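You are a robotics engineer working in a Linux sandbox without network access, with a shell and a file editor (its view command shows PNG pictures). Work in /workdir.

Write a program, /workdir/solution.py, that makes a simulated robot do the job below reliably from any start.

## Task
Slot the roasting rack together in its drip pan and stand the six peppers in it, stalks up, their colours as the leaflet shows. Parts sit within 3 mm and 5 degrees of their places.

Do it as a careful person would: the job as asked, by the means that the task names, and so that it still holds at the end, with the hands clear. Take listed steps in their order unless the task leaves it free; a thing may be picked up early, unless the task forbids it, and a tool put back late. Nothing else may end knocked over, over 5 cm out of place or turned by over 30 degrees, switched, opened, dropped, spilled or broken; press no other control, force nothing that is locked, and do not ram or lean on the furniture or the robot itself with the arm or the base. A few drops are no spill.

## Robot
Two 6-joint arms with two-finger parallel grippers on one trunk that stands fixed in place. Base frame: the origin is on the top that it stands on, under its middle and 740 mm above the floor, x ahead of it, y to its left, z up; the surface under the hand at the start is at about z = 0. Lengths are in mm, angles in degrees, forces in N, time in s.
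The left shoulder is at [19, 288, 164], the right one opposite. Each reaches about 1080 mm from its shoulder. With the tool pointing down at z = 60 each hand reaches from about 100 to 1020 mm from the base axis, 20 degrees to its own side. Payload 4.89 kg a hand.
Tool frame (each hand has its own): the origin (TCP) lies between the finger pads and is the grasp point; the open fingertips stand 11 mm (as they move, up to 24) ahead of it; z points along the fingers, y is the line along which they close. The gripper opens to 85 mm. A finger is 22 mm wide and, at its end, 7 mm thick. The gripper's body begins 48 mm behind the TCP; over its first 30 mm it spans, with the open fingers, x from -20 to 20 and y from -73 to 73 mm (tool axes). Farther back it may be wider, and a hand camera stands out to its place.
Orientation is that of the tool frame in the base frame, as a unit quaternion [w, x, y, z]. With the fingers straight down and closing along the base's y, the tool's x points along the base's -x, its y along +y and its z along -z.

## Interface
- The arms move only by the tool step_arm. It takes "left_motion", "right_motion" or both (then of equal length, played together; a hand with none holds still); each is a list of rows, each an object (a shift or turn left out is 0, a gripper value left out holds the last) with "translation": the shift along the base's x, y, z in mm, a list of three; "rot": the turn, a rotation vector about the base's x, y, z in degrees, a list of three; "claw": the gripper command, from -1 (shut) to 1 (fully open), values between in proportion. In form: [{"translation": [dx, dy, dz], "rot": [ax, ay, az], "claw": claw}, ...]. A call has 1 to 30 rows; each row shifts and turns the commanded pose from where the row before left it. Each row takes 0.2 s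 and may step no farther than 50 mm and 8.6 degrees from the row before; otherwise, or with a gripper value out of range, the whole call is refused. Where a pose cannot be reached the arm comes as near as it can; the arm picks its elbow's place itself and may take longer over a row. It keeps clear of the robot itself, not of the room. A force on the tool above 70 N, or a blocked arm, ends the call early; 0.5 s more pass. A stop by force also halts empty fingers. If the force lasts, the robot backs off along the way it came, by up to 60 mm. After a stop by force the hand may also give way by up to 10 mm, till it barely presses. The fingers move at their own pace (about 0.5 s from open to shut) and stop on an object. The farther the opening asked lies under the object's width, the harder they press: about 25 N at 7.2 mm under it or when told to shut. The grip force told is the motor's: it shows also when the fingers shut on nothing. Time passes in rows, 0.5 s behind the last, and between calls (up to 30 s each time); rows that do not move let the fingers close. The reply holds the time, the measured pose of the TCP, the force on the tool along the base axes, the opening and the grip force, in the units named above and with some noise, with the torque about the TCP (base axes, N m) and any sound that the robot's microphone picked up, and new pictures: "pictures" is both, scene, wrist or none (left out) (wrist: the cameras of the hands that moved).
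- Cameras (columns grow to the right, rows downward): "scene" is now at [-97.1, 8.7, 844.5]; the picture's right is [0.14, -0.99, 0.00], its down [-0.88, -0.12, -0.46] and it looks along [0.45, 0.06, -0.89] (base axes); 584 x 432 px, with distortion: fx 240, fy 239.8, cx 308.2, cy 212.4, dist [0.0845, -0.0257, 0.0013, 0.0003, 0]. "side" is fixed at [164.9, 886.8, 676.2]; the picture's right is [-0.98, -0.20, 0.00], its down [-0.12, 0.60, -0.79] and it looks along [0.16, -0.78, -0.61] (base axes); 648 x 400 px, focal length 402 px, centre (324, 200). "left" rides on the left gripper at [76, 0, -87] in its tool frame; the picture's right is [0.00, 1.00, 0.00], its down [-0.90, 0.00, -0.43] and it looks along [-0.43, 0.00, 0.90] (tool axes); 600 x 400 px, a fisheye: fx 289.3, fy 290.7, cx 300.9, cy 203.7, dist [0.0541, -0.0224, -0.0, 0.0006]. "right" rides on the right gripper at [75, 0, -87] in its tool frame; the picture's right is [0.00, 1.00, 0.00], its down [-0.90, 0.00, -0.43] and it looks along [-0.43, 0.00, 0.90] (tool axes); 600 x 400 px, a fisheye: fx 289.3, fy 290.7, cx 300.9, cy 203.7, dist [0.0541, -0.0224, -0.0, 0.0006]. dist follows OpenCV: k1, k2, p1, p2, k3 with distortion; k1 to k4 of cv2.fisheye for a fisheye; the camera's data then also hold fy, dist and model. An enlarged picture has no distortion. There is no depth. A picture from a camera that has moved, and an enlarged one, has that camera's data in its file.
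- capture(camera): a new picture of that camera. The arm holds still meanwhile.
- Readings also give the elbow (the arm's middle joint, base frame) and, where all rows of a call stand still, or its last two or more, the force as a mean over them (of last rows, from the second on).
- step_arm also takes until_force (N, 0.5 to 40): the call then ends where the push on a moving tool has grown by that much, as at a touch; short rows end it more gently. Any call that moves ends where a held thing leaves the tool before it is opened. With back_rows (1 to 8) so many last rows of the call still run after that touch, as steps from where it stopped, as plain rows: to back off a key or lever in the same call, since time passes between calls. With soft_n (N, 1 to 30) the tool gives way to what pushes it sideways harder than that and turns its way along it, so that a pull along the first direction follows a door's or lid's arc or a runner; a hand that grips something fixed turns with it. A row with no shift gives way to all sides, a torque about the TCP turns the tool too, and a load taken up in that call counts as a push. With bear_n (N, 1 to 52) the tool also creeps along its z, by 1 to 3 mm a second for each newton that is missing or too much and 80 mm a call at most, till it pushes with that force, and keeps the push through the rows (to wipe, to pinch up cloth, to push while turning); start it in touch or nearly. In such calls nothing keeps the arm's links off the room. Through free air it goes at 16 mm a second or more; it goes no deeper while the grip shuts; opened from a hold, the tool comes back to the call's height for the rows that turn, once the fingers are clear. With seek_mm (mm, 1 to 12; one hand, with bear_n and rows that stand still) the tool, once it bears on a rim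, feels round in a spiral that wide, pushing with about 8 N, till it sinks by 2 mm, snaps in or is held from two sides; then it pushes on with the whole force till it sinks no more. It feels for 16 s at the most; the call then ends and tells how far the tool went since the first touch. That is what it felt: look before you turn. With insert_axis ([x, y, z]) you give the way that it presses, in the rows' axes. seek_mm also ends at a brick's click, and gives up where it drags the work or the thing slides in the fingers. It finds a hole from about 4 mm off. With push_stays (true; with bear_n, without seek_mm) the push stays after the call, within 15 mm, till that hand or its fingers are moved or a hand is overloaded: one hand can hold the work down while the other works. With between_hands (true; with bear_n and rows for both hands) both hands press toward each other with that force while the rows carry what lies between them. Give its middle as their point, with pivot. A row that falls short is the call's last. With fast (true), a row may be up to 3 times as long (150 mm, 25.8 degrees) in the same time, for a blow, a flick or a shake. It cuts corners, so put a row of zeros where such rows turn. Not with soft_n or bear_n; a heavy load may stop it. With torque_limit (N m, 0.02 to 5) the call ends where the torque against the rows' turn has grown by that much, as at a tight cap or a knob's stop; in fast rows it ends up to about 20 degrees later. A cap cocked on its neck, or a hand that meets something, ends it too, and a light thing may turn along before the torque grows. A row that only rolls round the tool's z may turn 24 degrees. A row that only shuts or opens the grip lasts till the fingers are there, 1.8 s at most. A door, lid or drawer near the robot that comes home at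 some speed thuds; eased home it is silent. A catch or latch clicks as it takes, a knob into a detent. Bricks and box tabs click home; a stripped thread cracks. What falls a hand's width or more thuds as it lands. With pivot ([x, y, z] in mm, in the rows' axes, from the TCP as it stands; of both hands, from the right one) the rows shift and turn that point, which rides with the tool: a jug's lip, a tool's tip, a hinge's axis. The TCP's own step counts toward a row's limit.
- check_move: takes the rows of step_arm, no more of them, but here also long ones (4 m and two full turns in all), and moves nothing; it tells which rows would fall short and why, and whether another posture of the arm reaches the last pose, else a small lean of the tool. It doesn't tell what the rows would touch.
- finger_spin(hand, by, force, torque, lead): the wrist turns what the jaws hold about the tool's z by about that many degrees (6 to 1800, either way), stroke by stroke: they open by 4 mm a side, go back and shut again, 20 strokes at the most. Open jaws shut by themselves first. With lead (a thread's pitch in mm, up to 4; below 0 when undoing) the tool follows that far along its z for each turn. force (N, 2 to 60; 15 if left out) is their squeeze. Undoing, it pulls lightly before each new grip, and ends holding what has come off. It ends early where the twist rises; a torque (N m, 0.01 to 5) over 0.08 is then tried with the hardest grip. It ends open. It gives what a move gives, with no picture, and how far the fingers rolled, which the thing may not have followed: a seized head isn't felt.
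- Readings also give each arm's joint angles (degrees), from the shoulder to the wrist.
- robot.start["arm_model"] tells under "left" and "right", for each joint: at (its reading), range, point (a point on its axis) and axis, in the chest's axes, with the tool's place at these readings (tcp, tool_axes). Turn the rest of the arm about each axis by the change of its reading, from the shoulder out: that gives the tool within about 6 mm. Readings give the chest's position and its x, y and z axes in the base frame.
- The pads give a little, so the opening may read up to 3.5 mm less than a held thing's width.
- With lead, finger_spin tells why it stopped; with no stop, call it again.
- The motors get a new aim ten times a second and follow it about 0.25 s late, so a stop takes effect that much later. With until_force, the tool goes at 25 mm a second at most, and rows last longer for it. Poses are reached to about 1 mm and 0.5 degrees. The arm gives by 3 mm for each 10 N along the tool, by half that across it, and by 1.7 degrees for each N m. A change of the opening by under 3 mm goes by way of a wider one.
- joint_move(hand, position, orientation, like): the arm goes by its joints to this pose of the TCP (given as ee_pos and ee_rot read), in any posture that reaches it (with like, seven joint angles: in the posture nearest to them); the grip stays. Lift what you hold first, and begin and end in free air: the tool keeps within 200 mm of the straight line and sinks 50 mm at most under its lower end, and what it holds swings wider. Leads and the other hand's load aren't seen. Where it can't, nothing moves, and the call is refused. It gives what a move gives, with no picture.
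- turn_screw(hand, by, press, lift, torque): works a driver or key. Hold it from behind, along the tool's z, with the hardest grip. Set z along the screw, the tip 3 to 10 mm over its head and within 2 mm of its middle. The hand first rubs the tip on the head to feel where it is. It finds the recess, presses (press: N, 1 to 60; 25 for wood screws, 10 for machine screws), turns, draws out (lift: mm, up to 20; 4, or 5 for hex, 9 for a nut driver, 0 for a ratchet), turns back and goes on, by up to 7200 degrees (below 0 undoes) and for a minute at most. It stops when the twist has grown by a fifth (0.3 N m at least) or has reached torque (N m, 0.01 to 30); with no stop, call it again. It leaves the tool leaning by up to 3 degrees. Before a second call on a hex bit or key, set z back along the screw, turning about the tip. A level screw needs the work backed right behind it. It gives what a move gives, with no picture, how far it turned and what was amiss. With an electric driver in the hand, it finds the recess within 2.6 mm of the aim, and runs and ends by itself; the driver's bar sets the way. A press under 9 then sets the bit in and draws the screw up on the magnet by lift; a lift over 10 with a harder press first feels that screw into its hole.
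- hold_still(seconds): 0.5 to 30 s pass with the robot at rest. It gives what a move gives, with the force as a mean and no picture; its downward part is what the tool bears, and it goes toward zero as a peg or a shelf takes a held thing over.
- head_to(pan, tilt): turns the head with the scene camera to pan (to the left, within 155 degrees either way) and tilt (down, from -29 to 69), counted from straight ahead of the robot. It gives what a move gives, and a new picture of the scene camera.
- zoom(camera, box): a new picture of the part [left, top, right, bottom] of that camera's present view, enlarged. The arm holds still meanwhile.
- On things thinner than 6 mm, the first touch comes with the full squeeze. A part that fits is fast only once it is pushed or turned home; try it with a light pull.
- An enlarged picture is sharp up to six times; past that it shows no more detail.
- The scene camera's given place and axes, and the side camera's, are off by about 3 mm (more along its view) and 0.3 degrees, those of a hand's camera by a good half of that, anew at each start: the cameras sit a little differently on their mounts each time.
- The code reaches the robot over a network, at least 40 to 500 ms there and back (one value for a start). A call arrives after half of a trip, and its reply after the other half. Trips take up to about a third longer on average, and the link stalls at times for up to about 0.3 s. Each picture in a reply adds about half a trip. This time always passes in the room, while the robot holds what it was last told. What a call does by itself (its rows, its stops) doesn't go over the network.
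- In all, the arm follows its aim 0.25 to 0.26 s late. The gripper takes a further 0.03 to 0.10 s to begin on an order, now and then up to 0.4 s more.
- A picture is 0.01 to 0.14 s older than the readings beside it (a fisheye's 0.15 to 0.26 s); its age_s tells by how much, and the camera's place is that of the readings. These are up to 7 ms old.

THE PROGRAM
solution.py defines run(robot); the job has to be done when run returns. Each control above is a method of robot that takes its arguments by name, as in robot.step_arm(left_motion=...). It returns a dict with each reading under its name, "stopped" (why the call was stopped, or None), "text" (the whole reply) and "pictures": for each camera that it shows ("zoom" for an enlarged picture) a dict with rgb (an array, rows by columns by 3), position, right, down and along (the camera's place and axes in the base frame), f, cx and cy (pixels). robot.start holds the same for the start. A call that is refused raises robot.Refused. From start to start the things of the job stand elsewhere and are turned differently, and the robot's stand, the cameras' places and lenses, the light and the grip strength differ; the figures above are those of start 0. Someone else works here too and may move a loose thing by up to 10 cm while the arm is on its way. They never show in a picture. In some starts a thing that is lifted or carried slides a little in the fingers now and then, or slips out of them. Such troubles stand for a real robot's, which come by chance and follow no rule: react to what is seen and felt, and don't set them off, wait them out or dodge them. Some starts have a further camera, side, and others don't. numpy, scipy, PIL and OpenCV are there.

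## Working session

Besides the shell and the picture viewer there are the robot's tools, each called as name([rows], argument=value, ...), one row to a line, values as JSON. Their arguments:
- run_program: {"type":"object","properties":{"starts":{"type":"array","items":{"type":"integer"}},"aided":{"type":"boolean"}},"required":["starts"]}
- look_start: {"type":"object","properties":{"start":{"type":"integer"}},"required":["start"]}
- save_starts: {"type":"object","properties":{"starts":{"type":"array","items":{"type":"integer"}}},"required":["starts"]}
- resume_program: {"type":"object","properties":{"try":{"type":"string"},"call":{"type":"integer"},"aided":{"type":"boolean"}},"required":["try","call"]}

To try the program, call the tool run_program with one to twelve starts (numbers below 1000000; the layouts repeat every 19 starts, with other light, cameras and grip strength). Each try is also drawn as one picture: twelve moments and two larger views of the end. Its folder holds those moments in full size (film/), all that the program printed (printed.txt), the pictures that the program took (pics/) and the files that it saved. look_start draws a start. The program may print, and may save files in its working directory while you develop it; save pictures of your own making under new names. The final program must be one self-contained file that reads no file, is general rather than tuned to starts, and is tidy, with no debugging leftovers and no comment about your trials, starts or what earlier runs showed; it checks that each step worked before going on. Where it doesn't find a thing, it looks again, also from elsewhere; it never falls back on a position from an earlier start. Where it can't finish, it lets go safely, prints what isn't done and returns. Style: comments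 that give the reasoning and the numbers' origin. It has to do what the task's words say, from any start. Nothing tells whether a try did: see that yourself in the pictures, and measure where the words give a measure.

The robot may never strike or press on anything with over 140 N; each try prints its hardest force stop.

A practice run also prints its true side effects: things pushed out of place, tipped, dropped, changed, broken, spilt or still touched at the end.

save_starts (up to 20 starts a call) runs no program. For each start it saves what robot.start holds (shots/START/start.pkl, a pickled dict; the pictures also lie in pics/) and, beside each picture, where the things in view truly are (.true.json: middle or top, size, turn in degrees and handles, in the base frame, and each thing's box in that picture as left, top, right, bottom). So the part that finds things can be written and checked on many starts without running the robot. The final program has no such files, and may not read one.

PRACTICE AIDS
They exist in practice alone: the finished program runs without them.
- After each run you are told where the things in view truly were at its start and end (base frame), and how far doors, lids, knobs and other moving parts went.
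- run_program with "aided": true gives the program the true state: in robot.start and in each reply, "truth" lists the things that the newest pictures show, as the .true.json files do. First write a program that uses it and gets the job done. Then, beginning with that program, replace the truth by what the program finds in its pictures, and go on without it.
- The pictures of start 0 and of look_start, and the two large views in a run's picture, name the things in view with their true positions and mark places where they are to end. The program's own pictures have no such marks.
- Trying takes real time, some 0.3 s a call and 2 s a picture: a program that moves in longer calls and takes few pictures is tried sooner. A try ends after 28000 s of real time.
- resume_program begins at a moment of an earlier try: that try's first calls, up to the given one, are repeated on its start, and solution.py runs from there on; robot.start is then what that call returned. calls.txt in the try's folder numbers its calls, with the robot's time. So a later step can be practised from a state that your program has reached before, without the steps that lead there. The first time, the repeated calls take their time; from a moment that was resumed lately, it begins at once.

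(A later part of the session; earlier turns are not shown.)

```bash
cd /workdir; cat src/10_geom.py src/20_kin.py src/30_hand.py
```

```text
"""Slots the roasting rack together in its drip pan and stands the six peppers in it.

The leaflet's order is kept: two ends, two rails, the holed plate, then the peppers by colour.
Every part goes the same way. It is found by its edges in the hand cameras' pictures, and gripped
so that the same grip also reaches its seat (or else it is handed over, or laid down better). Over
the seat both hand cameras measure it against the pan, which takes out the cameras' errors and any
sliding in the fingers. It is felt down, let go, and counts as seated only once pictures show it so.
A step that fails raises Setback: the hands withdraw, what is lost is sought, and it is tried anew.
"""

import contextlib
import functools
import itertools
from typing import NamedTuple

import cv2
import numpy as np
from scipy import linalg, ndimage
from scipy.spatial.transform import Rotation

# --------------------------------------------------------------------------------------------
# Poses. Lengths are in mm and angles in degrees; a pose is a 4 x 4 matrix.
# --------------------------------------------------------------------------------------------

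UP = np.array([0.0, 0.0, 1.0])
DOWN = np.diag([-1.0, 1.0, -1.0, 1.0])  # fingers straight down, closing along y


def shift(x=0.0, y=0.0, z=0.0):
    pose = np.eye(4)
    pose[:3, 3] = x, y, z
    return pose


def turn(x=0.0, y=0.0, z=0.0):
    pose = np.eye(4)
    pose[:3, :3] = cv2.Rodrigues(np.radians([x, y, z]))[0]
    return pose


def inverse(pose):
    back = np.eye(4)
    back[:3, :3] = pose[:3, :3].T
    back[:3, 3] = -pose[:3, :3].T @ pose[:3, 3]
    return back


def apply(pose, points):
    return np.asarray(points, float) @ pose[:3, :3].T + pose[:3, 3]


def apply_all(poses, points):
    """The points in each of the poses."""
    return np.einsum("nij,mj->nmi", poses[:, :3, :3], points) + poses[:, None, :3, 3]


def unit(vector):
    vector = np.asarray(vector, float)
    return vector / np.maximum(np.linalg.norm(vector, axis=-1, keepdims=True), 1e-9)


def frame(origin, z_axis, x_hint):
    """The pose with this z axis whose x axis comes nearest to the hint."""
    z_axis = unit(z_axis)
    y_axis = unit(np.cross(z_axis, x_hint))
    pose = shift(*origin)
    pose[:3, :3] = np.stack([np.cross(y_axis, z_axis), y_axis, z_axis], 1)
    return pose


def difference(start, end):
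    """The shift and the rotation vector, along the base's axes, from one pose to another."""
    rotation = Rotation.from_matrix(end[:3, :3] @ start[:3, :3].T)
    return end[:3, 3] - start[:3, 3], rotation.as_rotvec(degrees=True)


def apart(start, end):
    """The distance and the angle between two poses."""
    step, spin = difference(start, end)
    return float(np.linalg.norm(step)), float(np.linalg.norm(spin))


def moved(pose, step, spin=(0.0, 0.0, 0.0)):
    """The pose shifted along the base's axes and turned about its own origin."""
    new = turn(*spin) @ pose
    new[:3, 3] = pose[:3, 3] + step
    return new


def raised(pose, height):
    return shift(z=height) @ pose


def backed(pose, distance):
    """A tool pose drawn back along its own axis."""
    return pose @ shift(z=-distance)


def about(point, rotation):
    return shift(*point) @ rotation @ shift(*-np.asarray(point, float))


def line(start, end, step_mm, step_deg):
    """Evenly spaced poses after start, up to and including end."""
    step, spin = difference(start, end)
    count = int(np.ceil(max(np.linalg.norm(step) / step_mm, np.linalg.norm(spin) / step_deg, 1e-6)))
    return [moved(start, step * k / count, spin * k / count) for k in range(1, count + 1)]


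def heading(pose):
    return float(np.degrees(np.arctan2(pose[1, 0], pose[0, 0])))


def lean(pose):
    """How far the pose's z axis is from pointing straight up."""
    return float(np.degrees(np.arccos(np.clip(pose[2, 2], -1.0, 1.0))))


def box(pose, x, y, z):
    """A solid box, given by its spans in the frame of pose, as (centre pose, half sizes)."""
    spans = np.array([x, y, z], float)
    return pose @ shift(*spans.mean(1)), np.abs(spans[:, 1] - spans[:, 0]) / 2


def box_distance(points, boxes):
    """The signed distance from each point to the nearest of the boxes."""
    nearest = np.full(points.shape[:-1], 1e4)
    for pose, half in boxes:
        out = np.abs((points - pose[:3, 3]) @ pose[:3, :3]) - half
        inside = np.minimum(out.max(-1), 0.0)
        nearest = np.minimum(nearest, np.linalg.norm(np.maximum(out, 0.0), axis=-1) + inside)
    return nearest


def top(solid):
    pose, half = solid
    return pose[2, 3] + np.abs(pose[2, :3]) @ half


def ground(points, boxes):
    """The height of whatever is uppermost at each point's place: a box's top, or the table."""
    height = np.zeros(len(points))
    for solid in boxes:
        level = np.column_stack([points[:, :2], np.full(len(points), solid[0][2, 3])])
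        over = box_distance(level, [solid]) < 1.0
        height[over] = np.maximum(height[over], top(solid))
    return height


def hidden(eye, points, boxes):
    """Which of the points one of the boxes hides from the eye."""
    blocked = np.zeros(len(points), bool)
    for pose, half in boxes:
        origin = (eye - pose[:3, 3]) @ pose[:3, :3]
        ray = (points - eye) @ pose[:3, :3]
        ray[np.abs(ray) < 1e-9] = 1e-9
        low, high = (-half - origin) / ray, (half - origin) / ray
        enter, leave = np.minimum(low, high).max(1), np.maximum(low, high).min(1)
        blocked |= (enter < leave) & (enter < 1.0) & (leave > 0.0)
    return blocked


# --------------------------------------------------------------------------------------------
# The arms: kinematics and clearance. The link lengths and joint ranges are those of
# robot.start["arm_model"]; the left arm is the right one mirrored in y.
# --------------------------------------------------------------------------------------------

SHOULDER, SHOULDER_OFFSET = np.array([60.0, -420.0, 164.0]), 138.0
UPPER_ARM, FOREARM, WRIST_OFFSET, WRIST_LINK, TOOL_LENGTH = 425.0, 392.0, 134.0, 100.0, 242.0
MIRROR = {"right": np.array([1.0, 1.0, 1.0]), "left": np.array([1.0, -1.0, 1.0])}
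# Some degrees inside the real ranges; joint 5 also stays off 0, where the wrist is singular.
JOINT_LOW = np.array([-165.0, -90.0, 14.0, -60.0, 14.0, -170.0])
JOINT_HIGH = np.array([165.0, 105.0, 160.0, 267.0, 164.0, 170.0])
# Folded up over its own base, where an idle arm is out of the other's way and of the head's view.
PARKED = np.array([-12.0, -22.0, 82.0, 60.0, 90.0, 0.0])

CAMERA_IN_TOOL = frame([76.0, 0.0, -87.0], [-0.43, 0.0, 0.903], [0.0, 1.0, 0.0])
FULL_OPENING = 85.0
PAD_MIDDLE = 14.0  # of what the shut fingers hold, along the tool's z
TALLEST = 115.0  # of the things on the table: the filled rack, with its stalks
UNCHARTED = box(np.eye(4), (-50, 900), (-600, 800), (0, TALLEST - 15))  # where a lost thing might be

LINKS = ("base", "shoulder", "upper", "elbow", "fore", "wrist1", "wrist2", "wrist3", "palm",
         "knuckles", "tips", "camera")
LINK_RADII = np.array([60.0, 60.0, 50.0, 55.0, 38.0, 40.0, 40.0, 40.0, 40.0, 22.0, 12.0, 20.0])
# The upper arm's root is thicker, as measured by touch: this housing hangs down to z = 80.
HOUSING_LENGTH, HOUSING_RADIUS = 60.0, 84.0
# The last four of these links, in the tool frame.
HAND_CAPSULES = np.array([[[0, 0, -142], [0, 0, -95]], [[0, -50, -65], [0, 50, -65]],
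                          [[0, -42, 0], [0, 42, 0]], [[82, 0, -98], [30, 0, -130]]], float)
# The head's mast: its clamp at the origin, the bracket and the pole behind it.
MAST = np.array([[[0.0, 0.0, 0.0], [0.0, 0.0, 70.0]], [[20.0, 0.0, 80.0], [-100.0, 0.0, 80.0]],
                 [[-100.0, 0.0, 80.0], [-100.0, 0.0, 850.0]]])
MAST_RADII = np.array([55.0, 40.0, 40.0])
SELF_PAIRS = np.array([(a, b) for a in range(3) for b in range(5, 12)]
                      + [(0, 4), (1, 4), (4, 9), (4, 10), (4, 11)])
# check_move lets these capsules come to about 40 mm of each other, and the controller stops there.
# It lets the two hands come as near as they like, so a smaller margin is kept between them.
SELF_MARGIN, MAST_MARGIN, OTHER_MARGIN, HANDS_MARGIN = 44.0, 36.0, 43.0, 10.0


def skeleton(side, joints):
    """For rows of joint angles: the tool poses, and the ends of one capsule for each of LINKS."""
    q = np.radians(np.atleast_2d(joints)).T[:, :, None]
    out = np.concatenate([np.cos(q[0]), np.sin(q[0]), 0 * q[0]], 1)
    across = np.cross(UP, out)
    upper = out * np.sin(q[1]) + UP * np.cos(q[1])
    fore = out * np.sin(q[1] + q[2]) + UP * np.cos(q[1] + q[2])
    pitch = q[1] + q[2] - q[3]
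    link = out * np.cos(pitch) - UP * np.sin(pitch)
    z = across * np.cos(q[4]) - np.cross(link, across) * np.sin(q[4])
    x = -link * np.cos(q[5]) - np.cross(z, link) * np.sin(q[5])
    y = np.cross(z, x)
    base = SHOULDER + 0 * out
    shoulder = base + SHOULDER_OFFSET * across
    elbow = base + 7 * across + UPPER_ARM * upper
    wrist1 = elbow + FOREARM * fore
    wrist2 = wrist1 + (WRIST_OFFSET - 7) * across
    wrist3 = wrist2 + WRIST_LINK * link
    tcp = wrist3 + TOOL_LENGTH * z
    capsules = np.array([
        (base - 164 * UP, base + 20 * UP), (shoulder - 100 * across, shoulder + 20 * across),
        (shoulder, shoulder + 400 * upper), (elbow + 20 * across, elbow + 140 * across),
        (elbow + 10 * fore, elbow + 390 * fore), (wrist1 - 20 * across, wrist1 + 120 * across),
        (wrist2 - 10 * link, wrist2 + 110 * link), (wrist3 - 20 * z, wrist3 + 100 * z)])
    sign = MIRROR[side]
    poses = np.tile(np.eye(4), (len(tcp), 1, 1))
    poses[:, :3] = np.stack([x, y * sign[1], z, tcp], 2) * sign[:, None]
    hand = apply_all(poses, HAND_CAPSULES.reshape(-1, 3)).reshape(-1, *HAND_CAPSULES.shape)
    return poses, np.concatenate([capsules.transpose(2, 0, 1, 3) * sign, hand], 1)


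def solve_all(side, poses):
    """For each tool pose the joint angles, elbow up and wrist unflipped; NaN where there are none."""
    def dot(a, b):
        return (a * b).sum(1)

    x, _, z, tcp = (np.asarray(poses)[:, :3] * MIRROR[side][:, None]).transpose(2, 0, 1)
    wrist = tcp - TOOL_LENGTH * z - SHOULDER
    radius = np.maximum(np.hypot(wrist[:, 0], wrist[:, 1]), WRIST_OFFSET)
    pan = np.arctan2(wrist[:, 1], wrist[:, 0]) - np.arcsin(WRIST_OFFSET / radius)
    out = np.column_stack([np.cos(pan), np.sin(pan), 0 * pan])
    across = np.column_stack([-np.sin(pan), np.cos(pan), 0 * pan])
    pitch = np.arctan2(-dot(z, out), -z[:, 2])
    link = out * np.cos(pitch)[:, None] - UP * np.sin(pitch)[:, None]
    reach, height = dot(wrist - WRIST_LINK * link, out), wrist[:, 2] - WRIST_LINK * link[:, 2]
    cosine = (reach ** 2 + height ** 2 - UPPER_ARM ** 2 - FOREARM ** 2) / (2 * UPPER_ARM * FOREARM)
    bend = np.arccos(np.clip(cosine, -1, 1))
    lift = np.arctan2(reach, height) - np.arctan2(FOREARM * np.sin(bend), UPPER_ARM + FOREARM * cosine)
    joints = np.degrees([pan, lift, bend, lift + bend - pitch, np.arccos(np.clip(dot(z, across), -1, 1)),
                         np.arctan2(-dot(x, np.cross(z, link)), -dot(x, link))]).T
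    joints[:, 3] = (joints[:, 3] + 76) % 360 - 76
    joints[(radius < WRIST_OFFSET + 15) | ((joints < JOINT_LOW) | (joints > JOINT_HIGH)).any(1)] = np.nan
    return joints


def segment_distance(first, second):
    """The distances between segments, each given by its two ends in the second last axis."""
    u, v = first[..., 1, :] - first[..., 0, :], second[..., 1, :] - second[..., 0, :]
    w = first[..., 0, :] - second[..., 0, :]
    uu, vv, uv = (u * u).sum(-1) + 1e-9, (v * v).sum(-1) + 1e-9, (u * v).sum(-1)
    uw, vw = (u * w).sum(-1), (v * w).sum(-1)
    s = np.clip((uv * vw - vv * uw) / (uu * vv - uv * uv + 1e-6), 0, 1)
    t = np.clip((uv * s + vw) / vv, 0, 1)
    s = np.clip((uv * t - uw) / uu, 0, 1)
    return np.linalg.norm(w + s[..., None] * u - t[..., None] * v, axis=-1)


def finger_pivot(opening):
    """Where a finger hinges on its 57.5 mm link, along the tool's z; its tip is 44.5 mm farther.

    This gives the stated 11 mm ahead of the TCP when open and 24 mm when shut."""
    return -77.5 + np.sqrt(57.5 ** 2 - (opening / 2 - 5.7) ** 2)


def fingertip(opening):
    return finger_pivot(opening) + 44.5


@functools.cache
def gripper_balls(opening):
    """The gripper at this opening as balls (x, y, z, radius) in the tool frame."""
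    gap, pivot = opening / 2, finger_pivot(opening)
    share = 1 - opening / FULL_OPENING
    balls = [(x, gap + 3.7, z, 3.7) for x in (-7.5, 0, 7.5)
             for z in np.linspace(pivot + 8, pivot + 41.5, 7)]
    # The outer linkage runs from the finger's heel over the knuckle to the palm.
    corners = np.array([[gap + 8, pivot + 4], [gap + 25, pivot - 6],
                        [63 - 8 * share, -87 + 23 * share], [31, -84]])
    for a, b in zip(corners, corners[1:]):
        balls += [(x, y, z, 8.0) for x in (-7, 7) for y, z in np.linspace(a, b, 4)]
    balls += [(x, y, z, 6.0) for x in (-14, 0, 14)
              for y, z in np.linspace([gap + 7.5, pivot], [13, -77], 6)]
    balls += [(x, -y, z, r) for x, y, z, r in balls]
    balls += [(x, y, -80, 17.0) for x in (-12, 12) for y in (-24, 0, 24)]
    balls += [(0, 0, -105, 42.0), (0, 0, -135, 40.0), (-42, 0, -113, 26.0), (83, 0, -100, 22.0),
              (55, 0, -120, 12.0)]
    return np.array(balls, float)


def carried(pose, balls):
    return np.column_stack([apply(pose, balls[:, :3]), balls[:, 3]])


def arm_balls(side, joints, pose, opening):
    """A whole arm as balls in the base frame, for what it hides from the cameras."""
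    capsules = skeleton(side, joints)[1][0]
    balls = [(*point, radius) for (a, b), radius in zip(capsules[:8], LINK_RADII + 5)
             for point in np.linspace(a, b, 2 + int(np.linalg.norm(b - a) / 35))]
    return np.vstack([balls, carried(pose, gripper_balls(round(opening)))])


def body_clearance(capsules, other):
    """How far an arm keeps from itself, the mast and the other arm's capsules, less the margins."""
    own = (segment_distance(capsules[:, SELF_PAIRS[:, 0]], capsules[:, SELF_PAIRS[:, 1]])
           - LINK_RADII[SELF_PAIRS].sum(1) - SELF_MARGIN)
    own[:, -1] += 10  # the camera may come nearer to its own forearm
    mast = segment_distance(capsules[:, 1:, None], MAST) - MAST_RADII - MAST_MARGIN
    arm = segment_distance(capsules[:, 1:, None], other[:, None]) - LINK_RADII - OTHER_MARGIN
    arm[:, -4:, -4:] += OTHER_MARGIN - HANDS_MARGIN
    rest = np.minimum(mast.min(2), arm.min(2)) - LINK_RADII[1:]
    return np.minimum(own.min(1), rest.min(1))


def hands_clearance(first, second):
    """How far two hands at these tool poses keep from each other, less the margin."""
    gaps = segment_distance(apply(first, HAND_CAPSULES)[:, None], apply(second, HAND_CAPSULES))
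    return (gaps - LINK_RADII[-4:] - LINK_RADII[-4:, None]).min() - HANDS_MARGIN


def housing(capsules):
    """For each posture's capsules, that of the upper arm's housing."""
    root = capsules[:, 2:3, 0]
    return np.stack([root, root + HOUSING_LENGTH * unit(capsules[:, 2:3, 1] - root)], 2)
< truncated lines 335-389 >
...[:, 2] - PAD_MIDDLE)
    far = load[lever >= 0.6 * lever.max(), :3]
    swung = np.vstack([apply(about(PAD_MIDDLE * UP, turn(y=angle)), far) for angle in (-36, -18, 18, 36)])
    points = apply_all(poses, swung)
    return np.minimum(box_distance(points, boxes), points[..., 2]).min(1) - 8


def joint_steps(start, end, step):
    """Evenly spaced joint angles after start; the big joints swing the hand most, so count more."""
    count = int(np.ceil(np.abs((end - start) * [2, 2, 1.6, 1, 1, 0.7]).max() / step + 1e-6))
    return np.linspace(start, end, count + 1)[1:]


def find_path(start, goal, clearance):
    """Corner points of a clear way through joint space (two random trees that meet), or None.

    clearance gives a row of distances, none of which may fall below 0, for each row of angles.
    Start and goal may be nearer to things than the way between them has to keep."""
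    ends = np.array([start, goal])
    slack = np.minimum(clearance(ends) - 2.0, 0.0)

    def free(a, b):
        steps = joint_steps(a, b, 2.5)
        away = np.abs(steps[:, None] - ends).max(2)
        allowed = (slack * np.clip(1.5 - away / 12.0, 0, 1)[..., None]).min(1)
        return all(np.all(clearance(steps[k::4]) >= allowed[k::4]) for k in range(min(4, len(steps))))

    if free(start, goal):
        return [start, goal]
    random = np.random.default_rng(0)
    low = np.maximum(ends.min(0) - [30, 45, 55, 55, 40, 30], JOINT_LOW)
    high = np.minimum(ends.max(0) + [30, 15, 20, 40, 40, 30], JOINT_HIGH)
    trees = [[[start]], [[goal]]]
    for attempt in range(500):
        grown, other = trees[attempt % 2], trees[1 - attempt % 2]
        aim = random.uniform(low, high)
        branch = min(grown, key=lambda b: np.linalg.norm(b[-1] - aim))
        aim = branch[-1] + (aim - branch[-1]) * min(1.0, random.uniform(15, 70) / np.linalg.norm(aim - branch[-1]))
        if clearance(aim[None]).min() < 0 or not free(branch[-1], aim):
            continue
        grown.append(branch + [aim])
        meet = min(other, key=lambda b: np.linalg.norm(b[-1] - aim))
        if free(aim, meet[-1]):
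            path = (grown[-1] + meet[::-1])[::1 - 2 * (attempt % 2)]
            return shorten(path, free, random)
    return None


def shorten(path, free, random):
    """Cuts the corners of a path wherever the straight way is clear."""
    for _ in range(25):
        if len(path) < 3:
            break
        i, j = sorted(random.choice(len(path) - 1, 2, replace=False))
        a, b = (path[k] + (path[k + 1] - path[k]) * random.uniform() for k in (i, j))
        if free(a, b):
            path = path[:i + 1] + [a, b] + path[j + 1:]
    kept = [path[0]]
    for k in range(1, len(path) - 1):
        if not free(kept[-1], path[k + 1]):
            kept.append(path[k])
    return kept + [path[-1]]


# --------------------------------------------------------------------------------------------
# Moving one hand
# --------------------------------------------------------------------------------------------

class Setback(Exception):
    """A step did not work out; the caller looks again and tries anew."""


class NoWay(Setback):
    """No clear way was found for an arm, which has not moved."""


NO_LOAD = np.zeros((0, 4))
APPROACH = 50.0  # the straight way in to a grasp, and out again
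LIFT = 55.0  # takes a part out of its holder, or a pepper's tip out of its hole
LOW_LIFT = 24.0  # leaves a rail 12 mm over its holders and 14 mm under a housing
LONGEST_ROW = 48.0, 8.4  # just under the 50 mm and 8.6 degrees that step_arm takes


def rows_through(poses):
    steps = [difference(a, b) for a, b in zip(poses, poses[1:])]
    return [{"translation": step.tolist(), "rot": spin.tolist()} for step, spin in steps]


class Hand:
    def __init__(self, robot, side):
        self.robot, self.side = robot, side
        self.other = None
        self.part, self.grip = None, None  # what it holds, and the tool's pose in that thing's frame
        self.parked = PARKED  # the joint angles at which it waits
        self.mount = None  # from the camera's stated pose to its true one, once that is measured
        self.note(robot.start)
        self.aim = self.pose  # the commanded pose, from which the rows of the next call count
        self.asked = self.opening  # the commanded opening

    def note(self, reply):
        w, x, y, z = reply[self.side + "_ee_rot"]
        self.pose = shift(*reply[self.side + "_ee_pos"])
        self.pose[:3, :3] = Rotation.from_quat([x, y, z, w]).as_matrix()
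        self.joints = np.delete(np.array(reply[self.side + "_joint angles"], float), 2)
        self.opening = float(np.clip(reply[self.side + "_width"], 0, FULL_OPENING))
        if self.part:
            self.part.pose = self.pose @ inverse(self.grip)

    @property
    def load(self):
        return carried(inverse(self.grip), self.part.balls) if self.part else NO_LOAD

    @property
    def loose(self):
        """The opening that lets go of what it holds, with little room taken."""
        return min(max(self.opening + 7.5, 24.0), FULL_OPENING)

    def feels_part(self):
        """Whether something keeps the fingers from closing as far as they were told to."""
        return self.opening > self.asked + 1.5

    def is_off(self, goal):
        distance, angle = apart(self.pose, goal)
        return distance > 8 or angle > 4

    def play(self, poses, opening=None, **options):
        """Moves through the poses, one to a row. Returns whether a touch ended it early."""
        for first in range(0, len(poses), 30):
            some = poses[first:first + 30]
            rows = rows_through([self.aim] + some)
            if opening is not None:
                self.asked = opening
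                rows[0]["claw"] = float(np.clip(2 * opening / FULL_OPENING - 1, -1, 1))
            try:
                reply = self.robot.step_arm(**{self.side + "_motion": rows}, **options)
            except self.robot.Refused as refusal:
                raise Setback(f"a move of the {self.side} hand was refused: {refusal}") from refusal
            self.note(reply)
            self.other.note(reply)
            stopped = reply["stopped"]
            if not stopped and self.is_off(some[-1]):  # a second reading tells a jolt from a block
                self.note(self.robot.hold_still(seconds=0.5))
                stopped = "it fell short" if self.is_off(some[-1]) else None
            self.aim = self.pose if stopped else some[-1]
            for hand in (self, self.other):
                if hand.part and not hand.feels_part():
                    raise Setback(f"the {hand.part.name} has slipped out of the {hand.side} hand")
            if stopped and "until_force" in options and reply["stopped"]:
                return True
            if stopped:
                raise Setback(f"the {self.side} hand was stopped: {stopped}")
        return False

    def rest(self):
        """A picture is up to 0.26 s old and the arm lags as much, so it has to stand first."""
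        self.play([self.aim] * 2)

    def set_opening(self, opening):
        self.play([self.aim] * 4, opening)

    def go(self, goal, step=15.0):
        """A straight move through free air."""
        self.play(line(self.aim, goal, step, step / 5) + [goal])

    def feel(self, goal, force, step):
        """A straight move that ends at a touch; returns whether it did.

        The stop comes 0.3 s late and the arm gives 0.3 mm a newton, so that each mm of a row's
        step adds some 5 N. Below 4 N the readings' noise passes for a touch."""
        return self.play(line(self.aim, goal, step, step), until_force=force)

    def creep(self, way, goal, distances):
        """Feels its way through way(goal, distance), taking out its error; returns whether it touched.

        Friction leaves the hand up to 1.5 mm off, to a side that depends on how it last moved. So
        the error is measured while it keeps going one way, and not at rest, where it would wind up."""
        self.go(way(goal, distances[0]), 7.0)
        step, spin = np.zeros((2, 3))
        for distance in distances[1:]:
            wanted = way(goal, distance)
            if self.feel(moved(wanted, step, spin), 8.0, 3.0):
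                return True
            step, spin = (step, spin) + 0.8 * np.array(difference(self.pose, wanted))
        return False

    def let_go(self):
        """Eases the grip first, so that the part settles between the pads, and then backs off."""
        self.part, openings = None, (self.opening + 5, self.loose)
        for opening in openings:
            self.set_opening(opening)
        self.go(backed(self.aim, APPROACH), 12.0)

    def rise(self, boxes):
        """Backs empty fingers out from among things, and goes up over all that is on the table."""
        if not self.part and self.clearance(self.joints[None], boxes, 12.0, self.opening)[0] < 0:
            ways = [(backed, raised)] * 2
        else:
            ways = []
        lowest = carried(self.aim, np.vstack([gripper_balls(round(self.opening)), self.load]))[:, 2].min()
        ways += [(raised, backed)] * int(np.ceil((TALLEST + 20 - lowest) / 25))
        for choice in ways:
            goals = [goal for goal in (way(self.aim, 25.0) for way in choice)
                     if self.reaches([goal], [], self.opening, other=self.other.joints) > -4]
            if not goals or self.feel(goals[0], 15.0, 5.0):
                return

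    def clearance(self, joints, boxes, margin, opening, load=NO_LOAD, other=None):
        """The room that is left, beyond the margins, at each row of joint angles."""
        poses, capsules = skeleton(self.side, joints)
        others = skeleton(self.other.side, self.other.joints if other is None else other)[1]
        balls = np.vstack([gripper_balls(round(opening)), load])
        room = room_clearance(poses, capsules, balls, boxes)
        if len(load):
            room = np.minimum(room, load_clearance(poses, capsules, others, load))
        # The housing's place is known exactly, and it may have to pass close over the rack.
        return np.min([room - margin, body_clearance(capsules, others), housing_clearance(capsules, boxes)], 0)

    def reaches(self, poses, boxes, opening, load=NO_LOAD, other=None):
        """The least clearance along straight moves through the poses; below 0 it can't be done.

        The other arm counts as parked, unless its joint angles are given."""
        if np.isnan(solve_all(self.side, poses)).any():
            return -np.inf
        joints = solve_all(self.side, sum((line(a, b, 12.0, 6.0) for a, b in zip(poses, poses[1:])), poses[:1]))
        if not np.all(np.abs(np.diff(joints, axis=0)) < 30):
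            return -np.inf
        other = self.other.parked if other is None else other
        return float(self.clearance(joints, boxes, 0.0, opening, load, other).min())

    def way_out(self, tool, boxes, opening, load):
        """The straight steps that lift a load off its place, or None.

        From under the arm's own housing it is drawn out sideways first, just over its holders."""
        if self.reaches([raised(tool, LIFT)], [], opening, load) > 0:
            return [LIFT * UP]
        if self.reaches([raised(tool, LOW_LIFT)], boxes, opening, load) <= 2:
            return None
        for reach, bearing in itertools.product((50, 100, 150), range(0, 360, 30)):
            steps = [LOW_LIFT * UP, apply(turn(z=bearing), [reach, 0, 0]), (LIFT - LOW_LIFT) * UP]
            way = [moved(tool, step) for step in np.cumsum(steps, 0)]
            if self.reaches(way[2:], boxes, opening, load) > 12 and self.reaches(way, boxes, opening, load) > 2:
                return steps
        return None

    def hover(self, low, boxes):
        """The tool's pose raised, as far as the arm can, till the load has room to swing."""
        pose = low
        while swing_clearance(pose[None], self.load, boxes)[0] < 2:
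            if self.reaches([raised(pose, 10.0)], boxes, self.opening, self.load) < 8:
                break
            pose = raised(pose, 10.0)
        return pose

    def is_allowed(self, poses):
        """Whether the robot's own check finds that it would not fall short on this way."""
        rows = rows_through([self.aim] + poses[::-1 - len(poses) // 30][::-1])
        with contextlib.suppress(self.robot.Refused):  # too long a way to be checked
            return "fall short" not in self.robot.check_move(**{self.side + "_motion": rows})["text"]
        return True

    def paced(self, path, goal):
        """Rows' poses along a path of joint angles; with a load, slower and with gentle ends."""
        fine = np.vstack([joint_steps(a, b, 0.5) for a, b in zip(path, path[1:])])
        pace = 0.6 if self.part else 1.0
        poses, last = [], self.aim
        for pose in skeleton(self.side, fine)[0]:
            step = pose[:3, 3] - last[:3, 3]
            angle = np.degrees(np.arccos(np.clip((np.sum(pose[:3, :3] * last[:3, :3]) - 1) / 2, -1, 1)))
            ease = min(1.0, 0.4 + 0.3 * len(poses), 0.4 + np.linalg.norm(goal[:3, 3] - pose[:3, 3]) / 80)
            if max(np.linalg.norm(step) / 38, angle / 7) >= pace * ease:
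                poses += line(last, pose, *LONGEST_ROW)
                last = pose
        return poses + line(last, goal, *LONGEST_ROW)

    def travel(self, goal, boxes, opening=None):
        """Goes to this pose on a way that keeps 20 mm off everything, or 12 where that is all there is."""
        self.aim = self.pose  # stops leave the commanded pose a few mm from the one reckoned here
        joints, load = solve_all(self.side, [goal])[0], self.load
        opening = self.opening if opening is None else opening
        # Near things the fingers stay as they are; they change where there is room for it.
        roomy = self.clearance(self.joints[None], boxes, 5.0, max(self.opening, opening))[0] > 0
        on_way = self.opening if self.part or (opening > self.opening and not roomy) else opening

        def room(spare, may_swing, angles):
            plain = self.clearance(angles, boxes, 12.0, on_way, load) - spare
            if not may_swing:
                return plain[:, None]
            return np.column_stack([plain, swing_clearance(skeleton(self.side, angles)[0], load, boxes)])

        # The widest margin comes last: it is for when the robot's own check objects to the others.
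        demands = [(8.0, True)] * bool(self.part) + [(8.0, False), (0.0, False), (25.0, False)]
        for demand in demands * int(np.isfinite(joints).all()):
            path = find_path(self.joints, joints, functools.partial(room, *demand))
            if path and self.is_allowed(poses := self.paced(path, goal)):
                break
        else:
            raise NoWay(f"there is no clear way for the {self.side} arm")
        self.play(poses + [goal] * 3, None if self.part else on_way)
        if not self.part and abs(self.opening - opening) > 2:
            self.set_opening(opening)
```

```bash
cd /workdir; cat src/40_parts.py src/60_plan.py
```

```text
# --------------------------------------------------------------------------------------------
# The parts, as measured in enlarged hand-camera pictures. Each has its origin in the middle of
# its underside, x along its length and z up; a pepper has it at its tip, with z to the stalk.
# --------------------------------------------------------------------------------------------

SHEET = 4.0  # thickness of the ends and rails
PAN_FLOOR, SOCKET_TOP, SOCKET_X = 5.0, 25.0, 95.0
END_SHOULDER, END_HEIGHT, NOTCH_Y = 60.0, 82.0, 54.0
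RAIL_HEIGHT = 32.0
RACK_TOP = PAN_FLOOR + END_SHOULDER  # ends and rails are flush here and carry the plate
PLATE_THICKNESS, FIN_TOP = 3.0, 28.0
HOLES = [(x, y) for y in (32.0, -32.0) for x in (-56.0, 0.0, 56.0)]
HOLE_RADIUS = 14.9
BOARD_TOP = 10.0
COLOURS = ("red", "yellow", "green")
# A pepper's radius along its axis, from the tip to the calyx.
PEPPER_Z = np.array([0.0, 2.0, 5.0, 10.0, 18.0, 26.0, 38.0, 48.0, 58.0, 64.0, 70.0, 74.0, 76.0])
PEPPER_RADIUS = np.array([0.5, 3.5, 5.7, 7.9, 10.0, 11.6, 13.0, 14.2, 15.5, 16.0, 15.3, 13.0, 9.0])
PEPPER_SEAT = 48.5  # where it is as wide as a hole
STALK = 4.5  # its thickness

SOLIDS = {
    "pan": [((-125, 125), (-85, 85), (0, PAN_FLOOR))]
    + [((-125, 125), (s * 80, s * 85), (0, 12.5)) for s in (-1, 1)]
    + [((s * 120, s * 125), (-85, 85), (0, 12.5)) for s in (-1, 1)]
    + [((s * 87.5, s * 102.5), (t * 32, t * 73.5), (0, SOCKET_TOP)) for s in (-1, 1) for t in (-1, 1)],
    "end": [((-68, 68), (-2, 2), (0, END_SHOULDER)), ((-16, 16), (-2, 2), (END_SHOULDER, END_HEIGHT))],
    "rail": [((-110, 110), (-2, 2), (0, RAIL_HEIGHT))],
    "plate": [((-108, 108), (-64, 64), (0, PLATE_THICKNESS)), ((-24, 24), (-3, 3), (0, FIN_TOP))],
    "pepper": [((-9, 9), (-9, 9), (0, 20)), ((-13, 13), (-13, 13), (20, 48)),
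               ((-15, 15), (-15, 15), (48, 76)), ((-4, 4), (-4, 4), (76, 94))],
    "pepper board": [((-135, 135), (-125, 125), (0, BOARD_TOP))]
    + [((-39, 135), (s * 120, s * 125), (0, 17.5)) for s in (-1, 1)]
    + [((x, x + 5), (-125, 125), (0, 17.5)) for x in (-39, 130)]
    + [((x - 9, x + 9), (-50, 50), (0, 24)) for x in (-115, -68)],
    "rack board": [((-125, 125), (-125, 125), (0, BOARD_TOP))]
    + [((-60, 60), (y - 9, y + 9), (0, 22)) for y in (-100, -52)],
    # The leaning sheet with its stand as a flight of steps, and the wall behind it.
    "leaflet": [((-212, 212), (z / 2, 195), (z, z + 45)) for z in range(0, 270, 45)]
    + [((-1500, 1500), (195, 400), (0, 1500))],
}
MIDDLES = {"pan": 5.0, "end": 41.0, "rail": 16.0, "plate": 3.0, "pepper": 47.5}
SHEET_OF_LEAFLET = turn(x=63)  # A3, with x to its right and y to its top

# Where the parts belong, in the pan's frame.
SEATS = {"end": [shift(x, 0, PAN_FLOOR) @ turn(z=90) for x in (-SOCKET_X, SOCKET_X)],
         "rail": [shift(0, y, RACK_TOP - RAIL_HEIGHT) for y in (NOTCH_Y, -NOTCH_Y)],
         "plate": [shift(z=RACK_TOP)],
         "pepper": [shift(*hole, RACK_TOP + PLATE_THICKNESS - PEPPER_SEAT) for hole in HOLES]}
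# How far above its seat a part can first touch the rack on its way down.
ENTRY = {"end": SOCKET_TOP - PAN_FLOOR, "rail": RAIL_HEIGHT, "plate": END_HEIGHT - END_SHOULDER,
         "pepper": PEPPER_SEAT}
# How far above its seat it is let go. A pepper then still has play in its hole, and rights itself.
DROP = {"end": 0.0, "rail": 0.0, "plate": 0.0, "pepper": 7.0}
HOVER = 30.0  # more than ENTRY, while it is not yet known how far it has slid in the fingers


class Part:
    def __init__(self, kind, colour=None):
        self.kind, self.colour = kind, colour
        self.name = f"{colour} {kind}" if colour else kind
        self.tint = TINTS[colour or kind]
        self.pose = None  # while it is not known where it is
        self.last_seen = None
        self.seat = None  # its pose in the pan's frame, once it sits there
        self.riders = []  # the parts that sit in it

    def move_to(self, pose):
        self.pose = pose
        for rider in self.riders:
            rider.pose = pose @ rider.seat

    def lose(self):
        self.last_seen = self.pose
        for part in [self] + self.riders:
            part.pose = None

    def boxes(self, pose=None):
        return [box(self.pose if pose is None else pose, *spans) for spans in SOLIDS[self.kind]]

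    def middle(self, pose=None):
        return apply(self.pose if pose is None else pose, [0, 0, MIDDLES.get(self.kind, 0.0)])

    def lowest(self, pose=None):
        balls = carried(self.pose if pose is None else pose, self.balls)
        return (balls[:, 2] - balls[:, 3]).min()

    def alike(self, pose):
        """The poses that look the same as this one. A lying pepper's first has its x axis up."""
        if self.kind != "pepper":
            return [pose, pose @ turn(z=180)]
        level = frame(pose[:3, 3], pose[:3, 2], UP if lean(pose) > 30 else [1, 0, 0])
        return [level @ turn(z=roll) for roll in range(0, 360, 20)]

    def nearest(self, wanted, pose=None):
        """The look-alike of the wanted pose that takes the least turning."""
        pose = self.pose if pose is None else pose
        if self.kind == "pepper":
            return frame(wanted[:3, 3], wanted[:3, 2], pose[:3, 0])
        return min(self.alike(wanted), key=lambda same: apart(pose, same)[1])

    def within(self, wanted, distance, angle, pose=None):
        """Whether its middle is that near to where it is wanted, and it is turned no more."""
        pose = self.pose if pose is None else pose
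        return (np.linalg.norm(self.middle(pose) - self.middle(wanted)) <= distance
                and apart(pose, self.nearest(wanted, pose))[1] <= angle)

    def balls(self):
        """The part as balls (x, y, z, radius) in its own frame, for when it is carried."""
        if self.kind == "pepper":
            heights = np.array([6.0, 14.0, 24.0, 36.0, 48.0, 62.0])
            radii = np.interp(heights, PEPPER_Z, PEPPER_RADIUS)
            return np.array([(0, 0, z, r) for z, r in zip(heights, radii)] + [(0, 0, 88, 6)])
        spans = SOLIDS[self.kind][0]
        axes = [np.linspace(low + 1.5, high - 1.5, int(np.ceil((high - low) / 16)) + (high - low > 5))
                for low, high in spans]
        return np.array([(*point, 1.5) for point in itertools.product(*axes)])


# --------------------------------------------------------------------------------------------
# Planning: which hand takes a part where, and how it gets to its seat
# --------------------------------------------------------------------------------------------

HALF_FINGER = 11.0


class Grasp(NamedTuple):
    cost: float
    pose: np.ndarray  # of the tool, in the part's frame
    width: float  # of the part between the pads
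    opening: float  # on the way in
    by_touch: bool = False  # whether the fingertips have to go right down to what it lies on


def tipped(tilt, width):
    """From the fingertips' foremost corner to the tool, leaning in the plane of the pads."""
    return (shift(z=-HALF_FINGER * abs(np.sin(np.radians(tilt)))) @ turn(y=tilt)
            @ shift(z=-fingertip(width)))


def pinches(kind, offsets, tips, tilts, opening):
    """Ways to pinch steel by its faces, with the fingertips so far from its middle and its foot.

    The best come first: deep, square and near the middle, where its weight has no lever."""
    sides = [np.eye(4)] + [shift(z=SOLIDS[kind][0][2][1]) @ turn(y=180)] * (kind != "plate")
    own, grasps = Part(kind).boxes(np.eye(4)), []
    for x, tip, tilt, flip, side in itertools.product(
            {sign * x for x in offsets for sign in (1, -1)}, tips,
            {sign * tilt for tilt in tilts for sign in (1, -1)}, (0, 180), sides):
        pose = side @ shift(x, 0, tip) @ DOWN @ turn(z=flip) @ tipped(tilt, SHEET)
        lever = abs(apply(pose, [0, 0, 14])[0])
        balls = carried(pose, gripper_balls(24))
        if lever < 103 and (box_distance(balls[:, :3], own) - balls[:, 3]).min() > 1:
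            grasps.append(Grasp(0.6 * lever + 0.4 * abs(tilt) + 0.8 * (tip - tips[0]), pose, 5.0, opening))
    return sorted(grasps, key=lambda grasp: grasp.cost)


@functools.cache
def standard_grasps(kind):
    """The ways to hold a part that do not depend on how it lies, the best first.

    A pepper is taken at its widest, from the stalk's side, with the pads 7 mm past its axis."""
    if kind == "pepper":
        return [Grasp(abs(slant - 45) / 3 + flip / 40,
                      shift(z=64) @ turn(y=slant) @ DOWN @ turn(z=flip) @ shift(z=-16), 31.5, 39.0)
                for slant in (45, 60, 75, 83) for flip in (0, 180)]
    places = {"end": ((0, 17, 34, 52), (36.0,), (0, 20, 40)),
              "rail": ((0, 15, 30, 45, 60, 75, 88, 98), (5.0, 15.5), (0, 15, 30, 40, 50, 60)),
              "plate": ((0,), (PLATE_THICKNESS + 2,), (0, 15, 30))}
    return pinches(kind, *places[kind], 24.0)


@functools.cache
def makeshift_grasps(kind):
    """More ways to hold a part that has fallen where there is little room.

    Steel: with the fingers barely open, an end also from its side. A pepper: by its stalk, or anywhere
    along it with the pads only 3 mm past its axis; they meet it at their edge, toward its thick end."""
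    if kind != "pepper":
        sideways = pinches(kind, (52, 60), (20.0, 32.0), (20, 40, 50), 14.0) if kind == "end" else []
        return [grasp._replace(opening=14.0) for grasp in standard_grasps(kind)] + sideways
    grasps = []
    for z, slant, flip in itertools.product((64, 45, 25, 88), range(30, 151, 15), (0, 180)):
        width = 2 * np.interp(min(z + HALF_FINGER, 64), PEPPER_Z, PEPPER_RADIUS) if z < PEPPER_Z[-1] else STALK
        pose = shift(z=z) @ turn(y=slant) @ DOWN @ turn(z=flip) @ shift(z=3 - fingertip(width))
        grasps.append(Grasp(20 + abs(z - 60) + abs(slant - 80) / 3, pose, width, max(width + 7, 22)))
    return grasps


# Points (x, z) on opposite edges of a sheet, between which it may be clamped; an end's tab is last.
SPANS = {"end": [((x, 0), (x, END_SHOULDER)) for x in (-33, 33, -56, 56)] + [((-16, 72), (16, 72))],
         "rail": [((x, 0), (x, RAIL_HEIGHT)) for x in (0, 20, -20, 40, -40, 55, -55, 68, -68, 78, -78, 98, -98)]}


def clamps(part, boxes):
    """The ways to take a sheet that lies flat or leans low: by two opposite edges, from above.

    The hand may roll with the sheet's lean, so that one finger stays over what that leans on."""
    down = -part.pose[:3, 1] * np.sign(part.pose[2, 1])
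    for span in SPANS.get(part.kind, []) * int(down[2] < -0.6):
        corners = apply(part.pose, [(x, y, z) for x, z in span for y in (-2, 2)])
        square = frame(corners.mean(0), down, np.cross(corners[2] - corners[0], down))
        lever = abs(apply(inverse(square), part.middle())[0])
        below = [solid for solid in boxes if top(solid) < corners[:, 2].max() + 3]
        lowest = 0.9 * corners[corners[:, 2].argmin()] + 0.1 * corners.mean(0)
        gap = corners[:, 2].min() - ground(lowest[None], below)[0]
        slope = np.degrees(np.arctan(-square[2, 1] / square[2, 2]))
        for roll in np.linspace(slope, 0, 1 + int(abs(slope) / 6)):
            axes = square @ turn(x=roll)
            local = apply(inverse(axes), corners)
            # Within 3 mm of what lies under it, the lower edge is taken to rest on that.
            width, edge = np.ptp(local[:, 1]), local[:, 2].max() + gap * (abs(gap) < 3)
            opening = min(width + (14 if roll == slope else 9), FULL_OPENING)
            depth = edge + 6
            for side in (-1, 1):
                tip = apply(axes, [(0, side * y, 0) for y in (width / 2, width / 2 + 7, opening / 2 + 7)])
                depth = min(depth, (tip[:2, 2].min() - ground(tip, below).max() - 1.5) / -axes[2, 2])
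            if depth < edge - 3.5:  # the pads would pass over its edge
                continue
            for tilt, flip in itertools.product((0, 15, -15, 30, -30, 45, -45), (0, 180)):
                tool = axes @ shift(z=depth) @ turn(z=flip) @ tipped(tilt, width)
                yield Grasp(20 + 0.4 * lever + abs(tilt) + 10 * max(edge - 1.5 - depth, 0),
                            inverse(part.pose) @ tool, width, opening, depth < edge + 5)


def pushers(spot, way):
    """The poses of a shut hand with its lowest edge at the spot, the most upright first."""
    for aside, ahead, roll in itertools.product((0, 15, -15, 30, -30), (0, -20, 20), (90, 270, 0, 180)):
        tool = frame(spot, UP, way) @ turn(x=aside) @ turn(y=ahead) @ DOWN @ turn(z=roll)
        balls = carried(tool, gripper_balls(0))
        undersides = balls[:, :3] - balls[:, 3:] * UP
        yield moved(tool, spot - undersides[undersides[:, 2] < undersides[:, 2].min() + 0.1].mean(0))


def strain(joints):
    """A cost for joints within 12 degrees of their limits, where a small correction may not be possible."""
    return np.maximum(12 - np.minimum(joints - JOINT_LOW, JOINT_HIGH - joints), 0).sum()


def way_in(part, place):
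    """The tool's poses from over a seat down to where the part is let go, and back out from there."""
    release = raised(place, DROP[part.kind])
    return [raised(place, ENTRY[part.kind] + HOVER), release, backed(release, APPROACH)]


def side_by_side(first, second):
    """Whether two hands can hold a sheet like this, and either can come and go."""
    pairs = (first, second), (backed(first, APPROACH), second), (first, backed(second, APPROACH))
    fingers = [apply(pose, [(0, 0, -20), (0, 0, 16)]) for pose in (first, second)]  # middle lines
    return (first[:3, 2] @ second[:3, 2] > -0.6 and segment_distance(*fingers) > 3 * HALF_FINGER
            and all(hands_clearance(*pair) > 4 for pair in pairs))


# Where a sheet may be handed over, with z pointing up between the two hands; the squarest first.
MEETINGS = np.array([
    shift(*point) @ turn(z=z + 90) @ turn(x, y)
    for point in itertools.product((220, 300, 380), range(-200, 401, 100), (140, 200))
    for x, y, z in sorted(itertools.product((0, 25, -25), (0, 25, -25), range(-90, 91, 30)), key=np.linalg.norm)])


class Pick(NamedTuple):
    cost: float
    hand: Hand
    pose: np.ndarray  # of the part, as one of its look-alikes
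    grasp: Grasp
    way_out: list  # the steps that lift it off its place


class Planner:
    """Plans for one part and one seat, with the other things where they now are."""

    def __init__(self, shop, part, seat=None):
        self.shop, self.part, self.boxes = shop, part, shop.boxes(part)
        self.seat = None if seat is None else shop.pan.pose @ seat
        self.known = {}

    def placings(self, hand, grip, opening):
        """The seat's look-alikes to which this grip can bring the part, each after its cost.

        With less than 3 mm of room, the errors may add up to an opening finger nudging the rack."""
        load = carried(inverse(grip), self.part.balls)
        for seat in self.part.alike(self.seat):
            way = way_in(self.part, seat @ grip)
            room = hand.reaches(way[1:2], self.boxes, opening)
            if room > 0:
                room = min(hand.reaches(way, self.boxes, opening), hand.reaches(way[:2], [], opening, load))
            if room > 0:
                joints = solve_all(hand.side, way[1:2])[0]
                cramped = 3 * max(7 - room, 0) + 15 * max(3 - room, 0) + strain(joints)
                yield cramped + np.abs(joints - hand.joints).sum() / 40 + self.shop.jitter(), seat

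    def placing(self, hand, grip, opening):
        """The best of those, or None."""
        key = hand.side, grip.tobytes()
            self.known[key] = min(self.placings(hand, grip, opening), key=lambda option: option[0], default=None)

    def picks(self, pose, more=(), margin=0.0):
        """The ways to pick the part up from this pose, roughly the best first."""
        part, options = self.part, []
        grasps = [*standard_grasps(part.kind), *clamps(part, self.boxes), *more]
        for same in part.alike(pose) if part.colour else [pose]:
            for grasp in grasps:
                tool = same @ grasp.pose
                if tool[2, 2] < -0.3:
                    options.append((grasp.cost + 40 * abs(tool[2, 1]) + self.shop.jitter(), same, grasp, tool))
        for cost, same, grasp, tool in sorted(options, key=lambda option: option[0]):
            for hand in self.shop.hands:
                room = hand.reaches([tool], self.boxes, grasp.width)
                if room > margin:
                    way = [backed(tool, APPROACH), tool, raised(tool, LIFT)]
                    room = min(room, hand.reaches(way, self.boxes, grasp.opening))
                load = carried(inverse(grasp.pose), part.balls)
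                if room > margin and (way_out := hand.way_out(tool, self.boxes, grasp.width, load)):
                    cramped = 3 * max(2.5 - room, 0) + strain(solve_all(hand.side, [tool])[0])
                    yield Pick(cost + cramped, hand, same, grasp, way_out)

    def direct(self, pose):
        """The best pick after which the same hand can seat the part, or None."""
        best = None
        for pick in self.picks(pose):
            if best and pick.cost > best.cost - 8:
                break
            placing = self.placing(pick.hand, pick.grasp.pose, pick.grasp.opening)
            if placing and (not best or pick.cost + placing[0] < best.cost):
                best = pick._replace(cost=pick.cost + placing[0])
        return best

    def indirect(self, pose):
        """The best pick after which the part can be handed over or laid down better, or None."""
        picks = list(itertools.islice(self.picks(pose), 40))
        for and_back, pick in itertools.product((False, True), picks):
            if self.hand_over(pick.hand, pick.grasp.pose, and_back):
                return pick
        return next((pick for pick in picks[:8]
                     if self.better_place(pick.hand, pick.grasp.pose, pick.grasp.opening) is not None), None)

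    def anyhow(self, pose):
        """A pick that at least gets the part out of where it lies, or None. If need be, the fingers graze."""
        for margin in (1.0, -1.5):
            if picks := list(itertools.islice(self.picks(pose, makeshift_grasps(self.part.kind), margin), 30)):
                return min(picks, key=lambda pick: pick.cost)
        return None

    def shove(self):
        """How shut fingers can slide the part to where it can be picked: hand, start and step; or None."""
        part, after = self.part, Planner(self.shop, Part(self.part.kind, self.part.colour))
        balls, after.boxes = carried(part.pose, part.balls), self.boxes
        for distance, bearing in itertools.product((60, 110), range(0, 360, 30)):
            way = apply(turn(z=heading(part.pose) + bearing), [1, 0, 0])
            passed = balls[:, :3] + np.linspace(0, distance, 20)[:, None, None] * way
            room = (box_distance(passed, self.boxes) - balls[:, 3]).min(1)
            # The fingers come down in line with its middle, so that it is not turned.
            spots = part.middle() * [1, 1, 0] - np.arange(10, 140, 4)[:, None] * way
            gaps = np.linalg.norm(spots[:, None, :2] - balls[:, :2], axis=2) - balls[:, 3]
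            spot = spots[np.argmax(gaps.min(1) > 15)]
            spot[2] = ground(spot[None], self.boxes)[0] + 1.5
            step, after.part.pose = (distance + 10) * way, moved(part.pose, distance * way)
            if room.min() < min(room[0], 0) - 1 or spot[2] > part.lowest() + 5 or not any(after.picks(after.part.pose)):
                continue
            for start, hand in itertools.product(pushers(spot, way), self.shop.hands):
                end = moved(start, step)
                if (hand.reaches([backed(start, APPROACH), start], self.shop.boxes(), 0) > 0
                        and hand.reaches([start, end, backed(end, APPROACH)], self.boxes, 0) > 0):
                    return hand, start, step
        return None

    def free_places(self, hand, grip, opening):
        """The poses in which the hand can lay the part where such a part lay before, nearest first."""
        part = self.part
        homes = [home for kind, home in self.shop.homes if kind == part.kind]
        for home in sorted(homes, key=lambda home: np.linalg.norm(part.middle(home) - part.middle())):
            for yaw in (0, 180, 30, 150, -30, -150, 90, -90) if part.colour else (0,):
                pose = about(part.middle(home), turn(z=yaw)) @ home
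                balls = carried(raised(pose, 4.0 if part.colour else 16.0), part.balls)
                if (box_distance(balls[:, :3], self.boxes) - balls[:, 3]).min() < 1:
                    continue
                for same in sorted(part.alike(pose), key=lambda same: (same @ grip)[2, 2])[:2]:
                    tool = same @ grip
                    if hand.reaches([raised(tool, LIFT), tool, backed(tool, APPROACH)], self.boxes, opening) > 0:
                        yield same
                        break

    def any_places(self, hand):
        """The poses in which the hand, fingers down, can rest the part on the boards; lowest first."""
        tools = []
        for (_, home), yaw in itertools.product(self.shop.homes, range(0, 360, 45)):
            tool = shift(*home[:2, 3]) @ turn(z=yaw) @ DOWN
            balls = carried(tool, np.vstack([hand.load, gripper_balls(round(hand.loose))]))
            tools.append(raised(tool, (ground(balls[:, :3], self.boxes) - balls[:, 2] + balls[:, 3]).max() + 2))
        for tool in sorted(tools, key=lambda tool: tool[2, 3]):
            if hand.reaches([raised(tool, LIFT), tool], self.boxes, hand.loose) > 0:
                yield tool @ inverse(hand.grip)

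    def better_place(self, hand, grip, opening):
        """A free place from which the part can go straight to its seat, or None."""
        return next((pose for pose in self.free_places(hand, grip, opening) if self.direct(pose)), None)

    def takeovers(self, giver, grip, and_back):
        """The grasps that leave room for the giver's and lead to the seat; if need be, by way of
        handing the part back."""
        for grasp in standard_grasps(self.part.kind):
            if not side_by_side(grip, grasp.pose):
                continue
            if self.placing(giver.other, grasp.pose, grasp.opening):
                yield grasp
            elif and_back and grasp.cost > 25 and next(self.takeovers(giver.other, grasp.pose, False), None):
                yield grasp

    def can_meet(self, giver, grip, grasp, pose, margin):
        give, take = pose @ grip, pose @ grasp.pose
        joints = solve_all(giver.side, [give]), solve_all(giver.other.side, [take])
        return (np.isfinite(joints).all()
                and giver.other.reaches([take, backed(take, APPROACH)], self.boxes, 40, other=joints[0]) > margin
                and giver.reaches([give, backed(give, APPROACH)], self.boxes, 45, other=joints[1]) > margin
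                and giver.reaches([give], self.boxes, 45, carried(inverse(grip), self.part.balls)) > margin)

    def hand_over(self, giver, grip, and_back):
        """A pose of a sheet at which the other hand can take it, and that hand's grasp; or None.

        The hands meet low and near to where the part is, each coming down from its own side."""
        if self.part.kind not in ("end", "rail"):
            return None
        away = np.linalg.norm(MEETINGS[:, :3, 3] - self.part.middle() * [1, 1, 0], axis=1)
        meetings = MEETINGS[np.argsort(away + 5 * self.shop.jitter(len(away)), kind="stable")]
        load = carried(inverse(grip), self.part.balls)
        for grasp in itertools.islice(self.takeovers(giver, grip, and_back), 0, 16, 2):
            wrists = backed(grip, 150)[:3, 3], backed(grasp.pose, 150)[:3, 3]
            poses = meetings @ inverse(frame(self.part.middle(np.eye(4)), -grip[:3, 2] - grasp.pose[:3, 2],
                                             (wrists[1] - wrists[0]) * MIRROR[giver.side][1]))
            poses = poses[((poses @ grip)[:, 2, 2] < 0.1) & ((poses @ grasp.pose)[:, 2, 2] < 0.1)]
            poses = poses[sweep_clearance(apply_all(poses, self.part.balls[:, :3])).min(1) > 0]
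            give, take = solve_all(giver.side, poses @ grip), solve_all(giver.other.side, poses @ grasp.pose)
            fine = np.flatnonzero(np.isfinite(give + take).all(1))
            arms = skeleton(giver.side, give[fine])[1], skeleton(giver.other.side, take[fine])[1]
            for pose in poses[fine[np.minimum(body_clearance(*arms), body_clearance(*arms[::-1])) > 3]][:150]:
                balls = carried(pose, self.part.balls)[:, :3]
                if (min(box_distance(balls, self.boxes).min(), balls[:, 2].min()) > 40
                        and swing_clearance((pose @ grip)[None], load, self.boxes)[0] > 0
                        and self.can_meet(giver, grip, grasp, pose, 3.0)):
                    return pose, grasp
        return None


def filling_order(shop):
    """The empty holes, in an order that leaves the hands room beside the peppers that stand already.

    It is worked out backward: last comes the hole that is reached in most good ways between all others."""
    pepper, seats = Part("pepper", COLOURS[0]), SEATS["pepper"]
    holes, order = [hole for hole, seat in enumerate(seats) if not shop.is_filled(seat)], []

    def ways(hole):
        planner = Planner(shop, pepper, seats[hole])
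        for other in set(holes) - {hole}:
            planner.boxes += pepper.boxes(shop.pan.pose @ seats[other])
        return sum(np.exp(-cost / 20) for hand in shop.hands for grasp in standard_grasps("pepper")[::4]
                   for cost, _ in planner.placings(hand, grasp.pose, grasp.opening))

    while len(holes) > 1:
        order.insert(0, max(holes, key=ways))
        holes.remove(order[0])
    return holes + order
```

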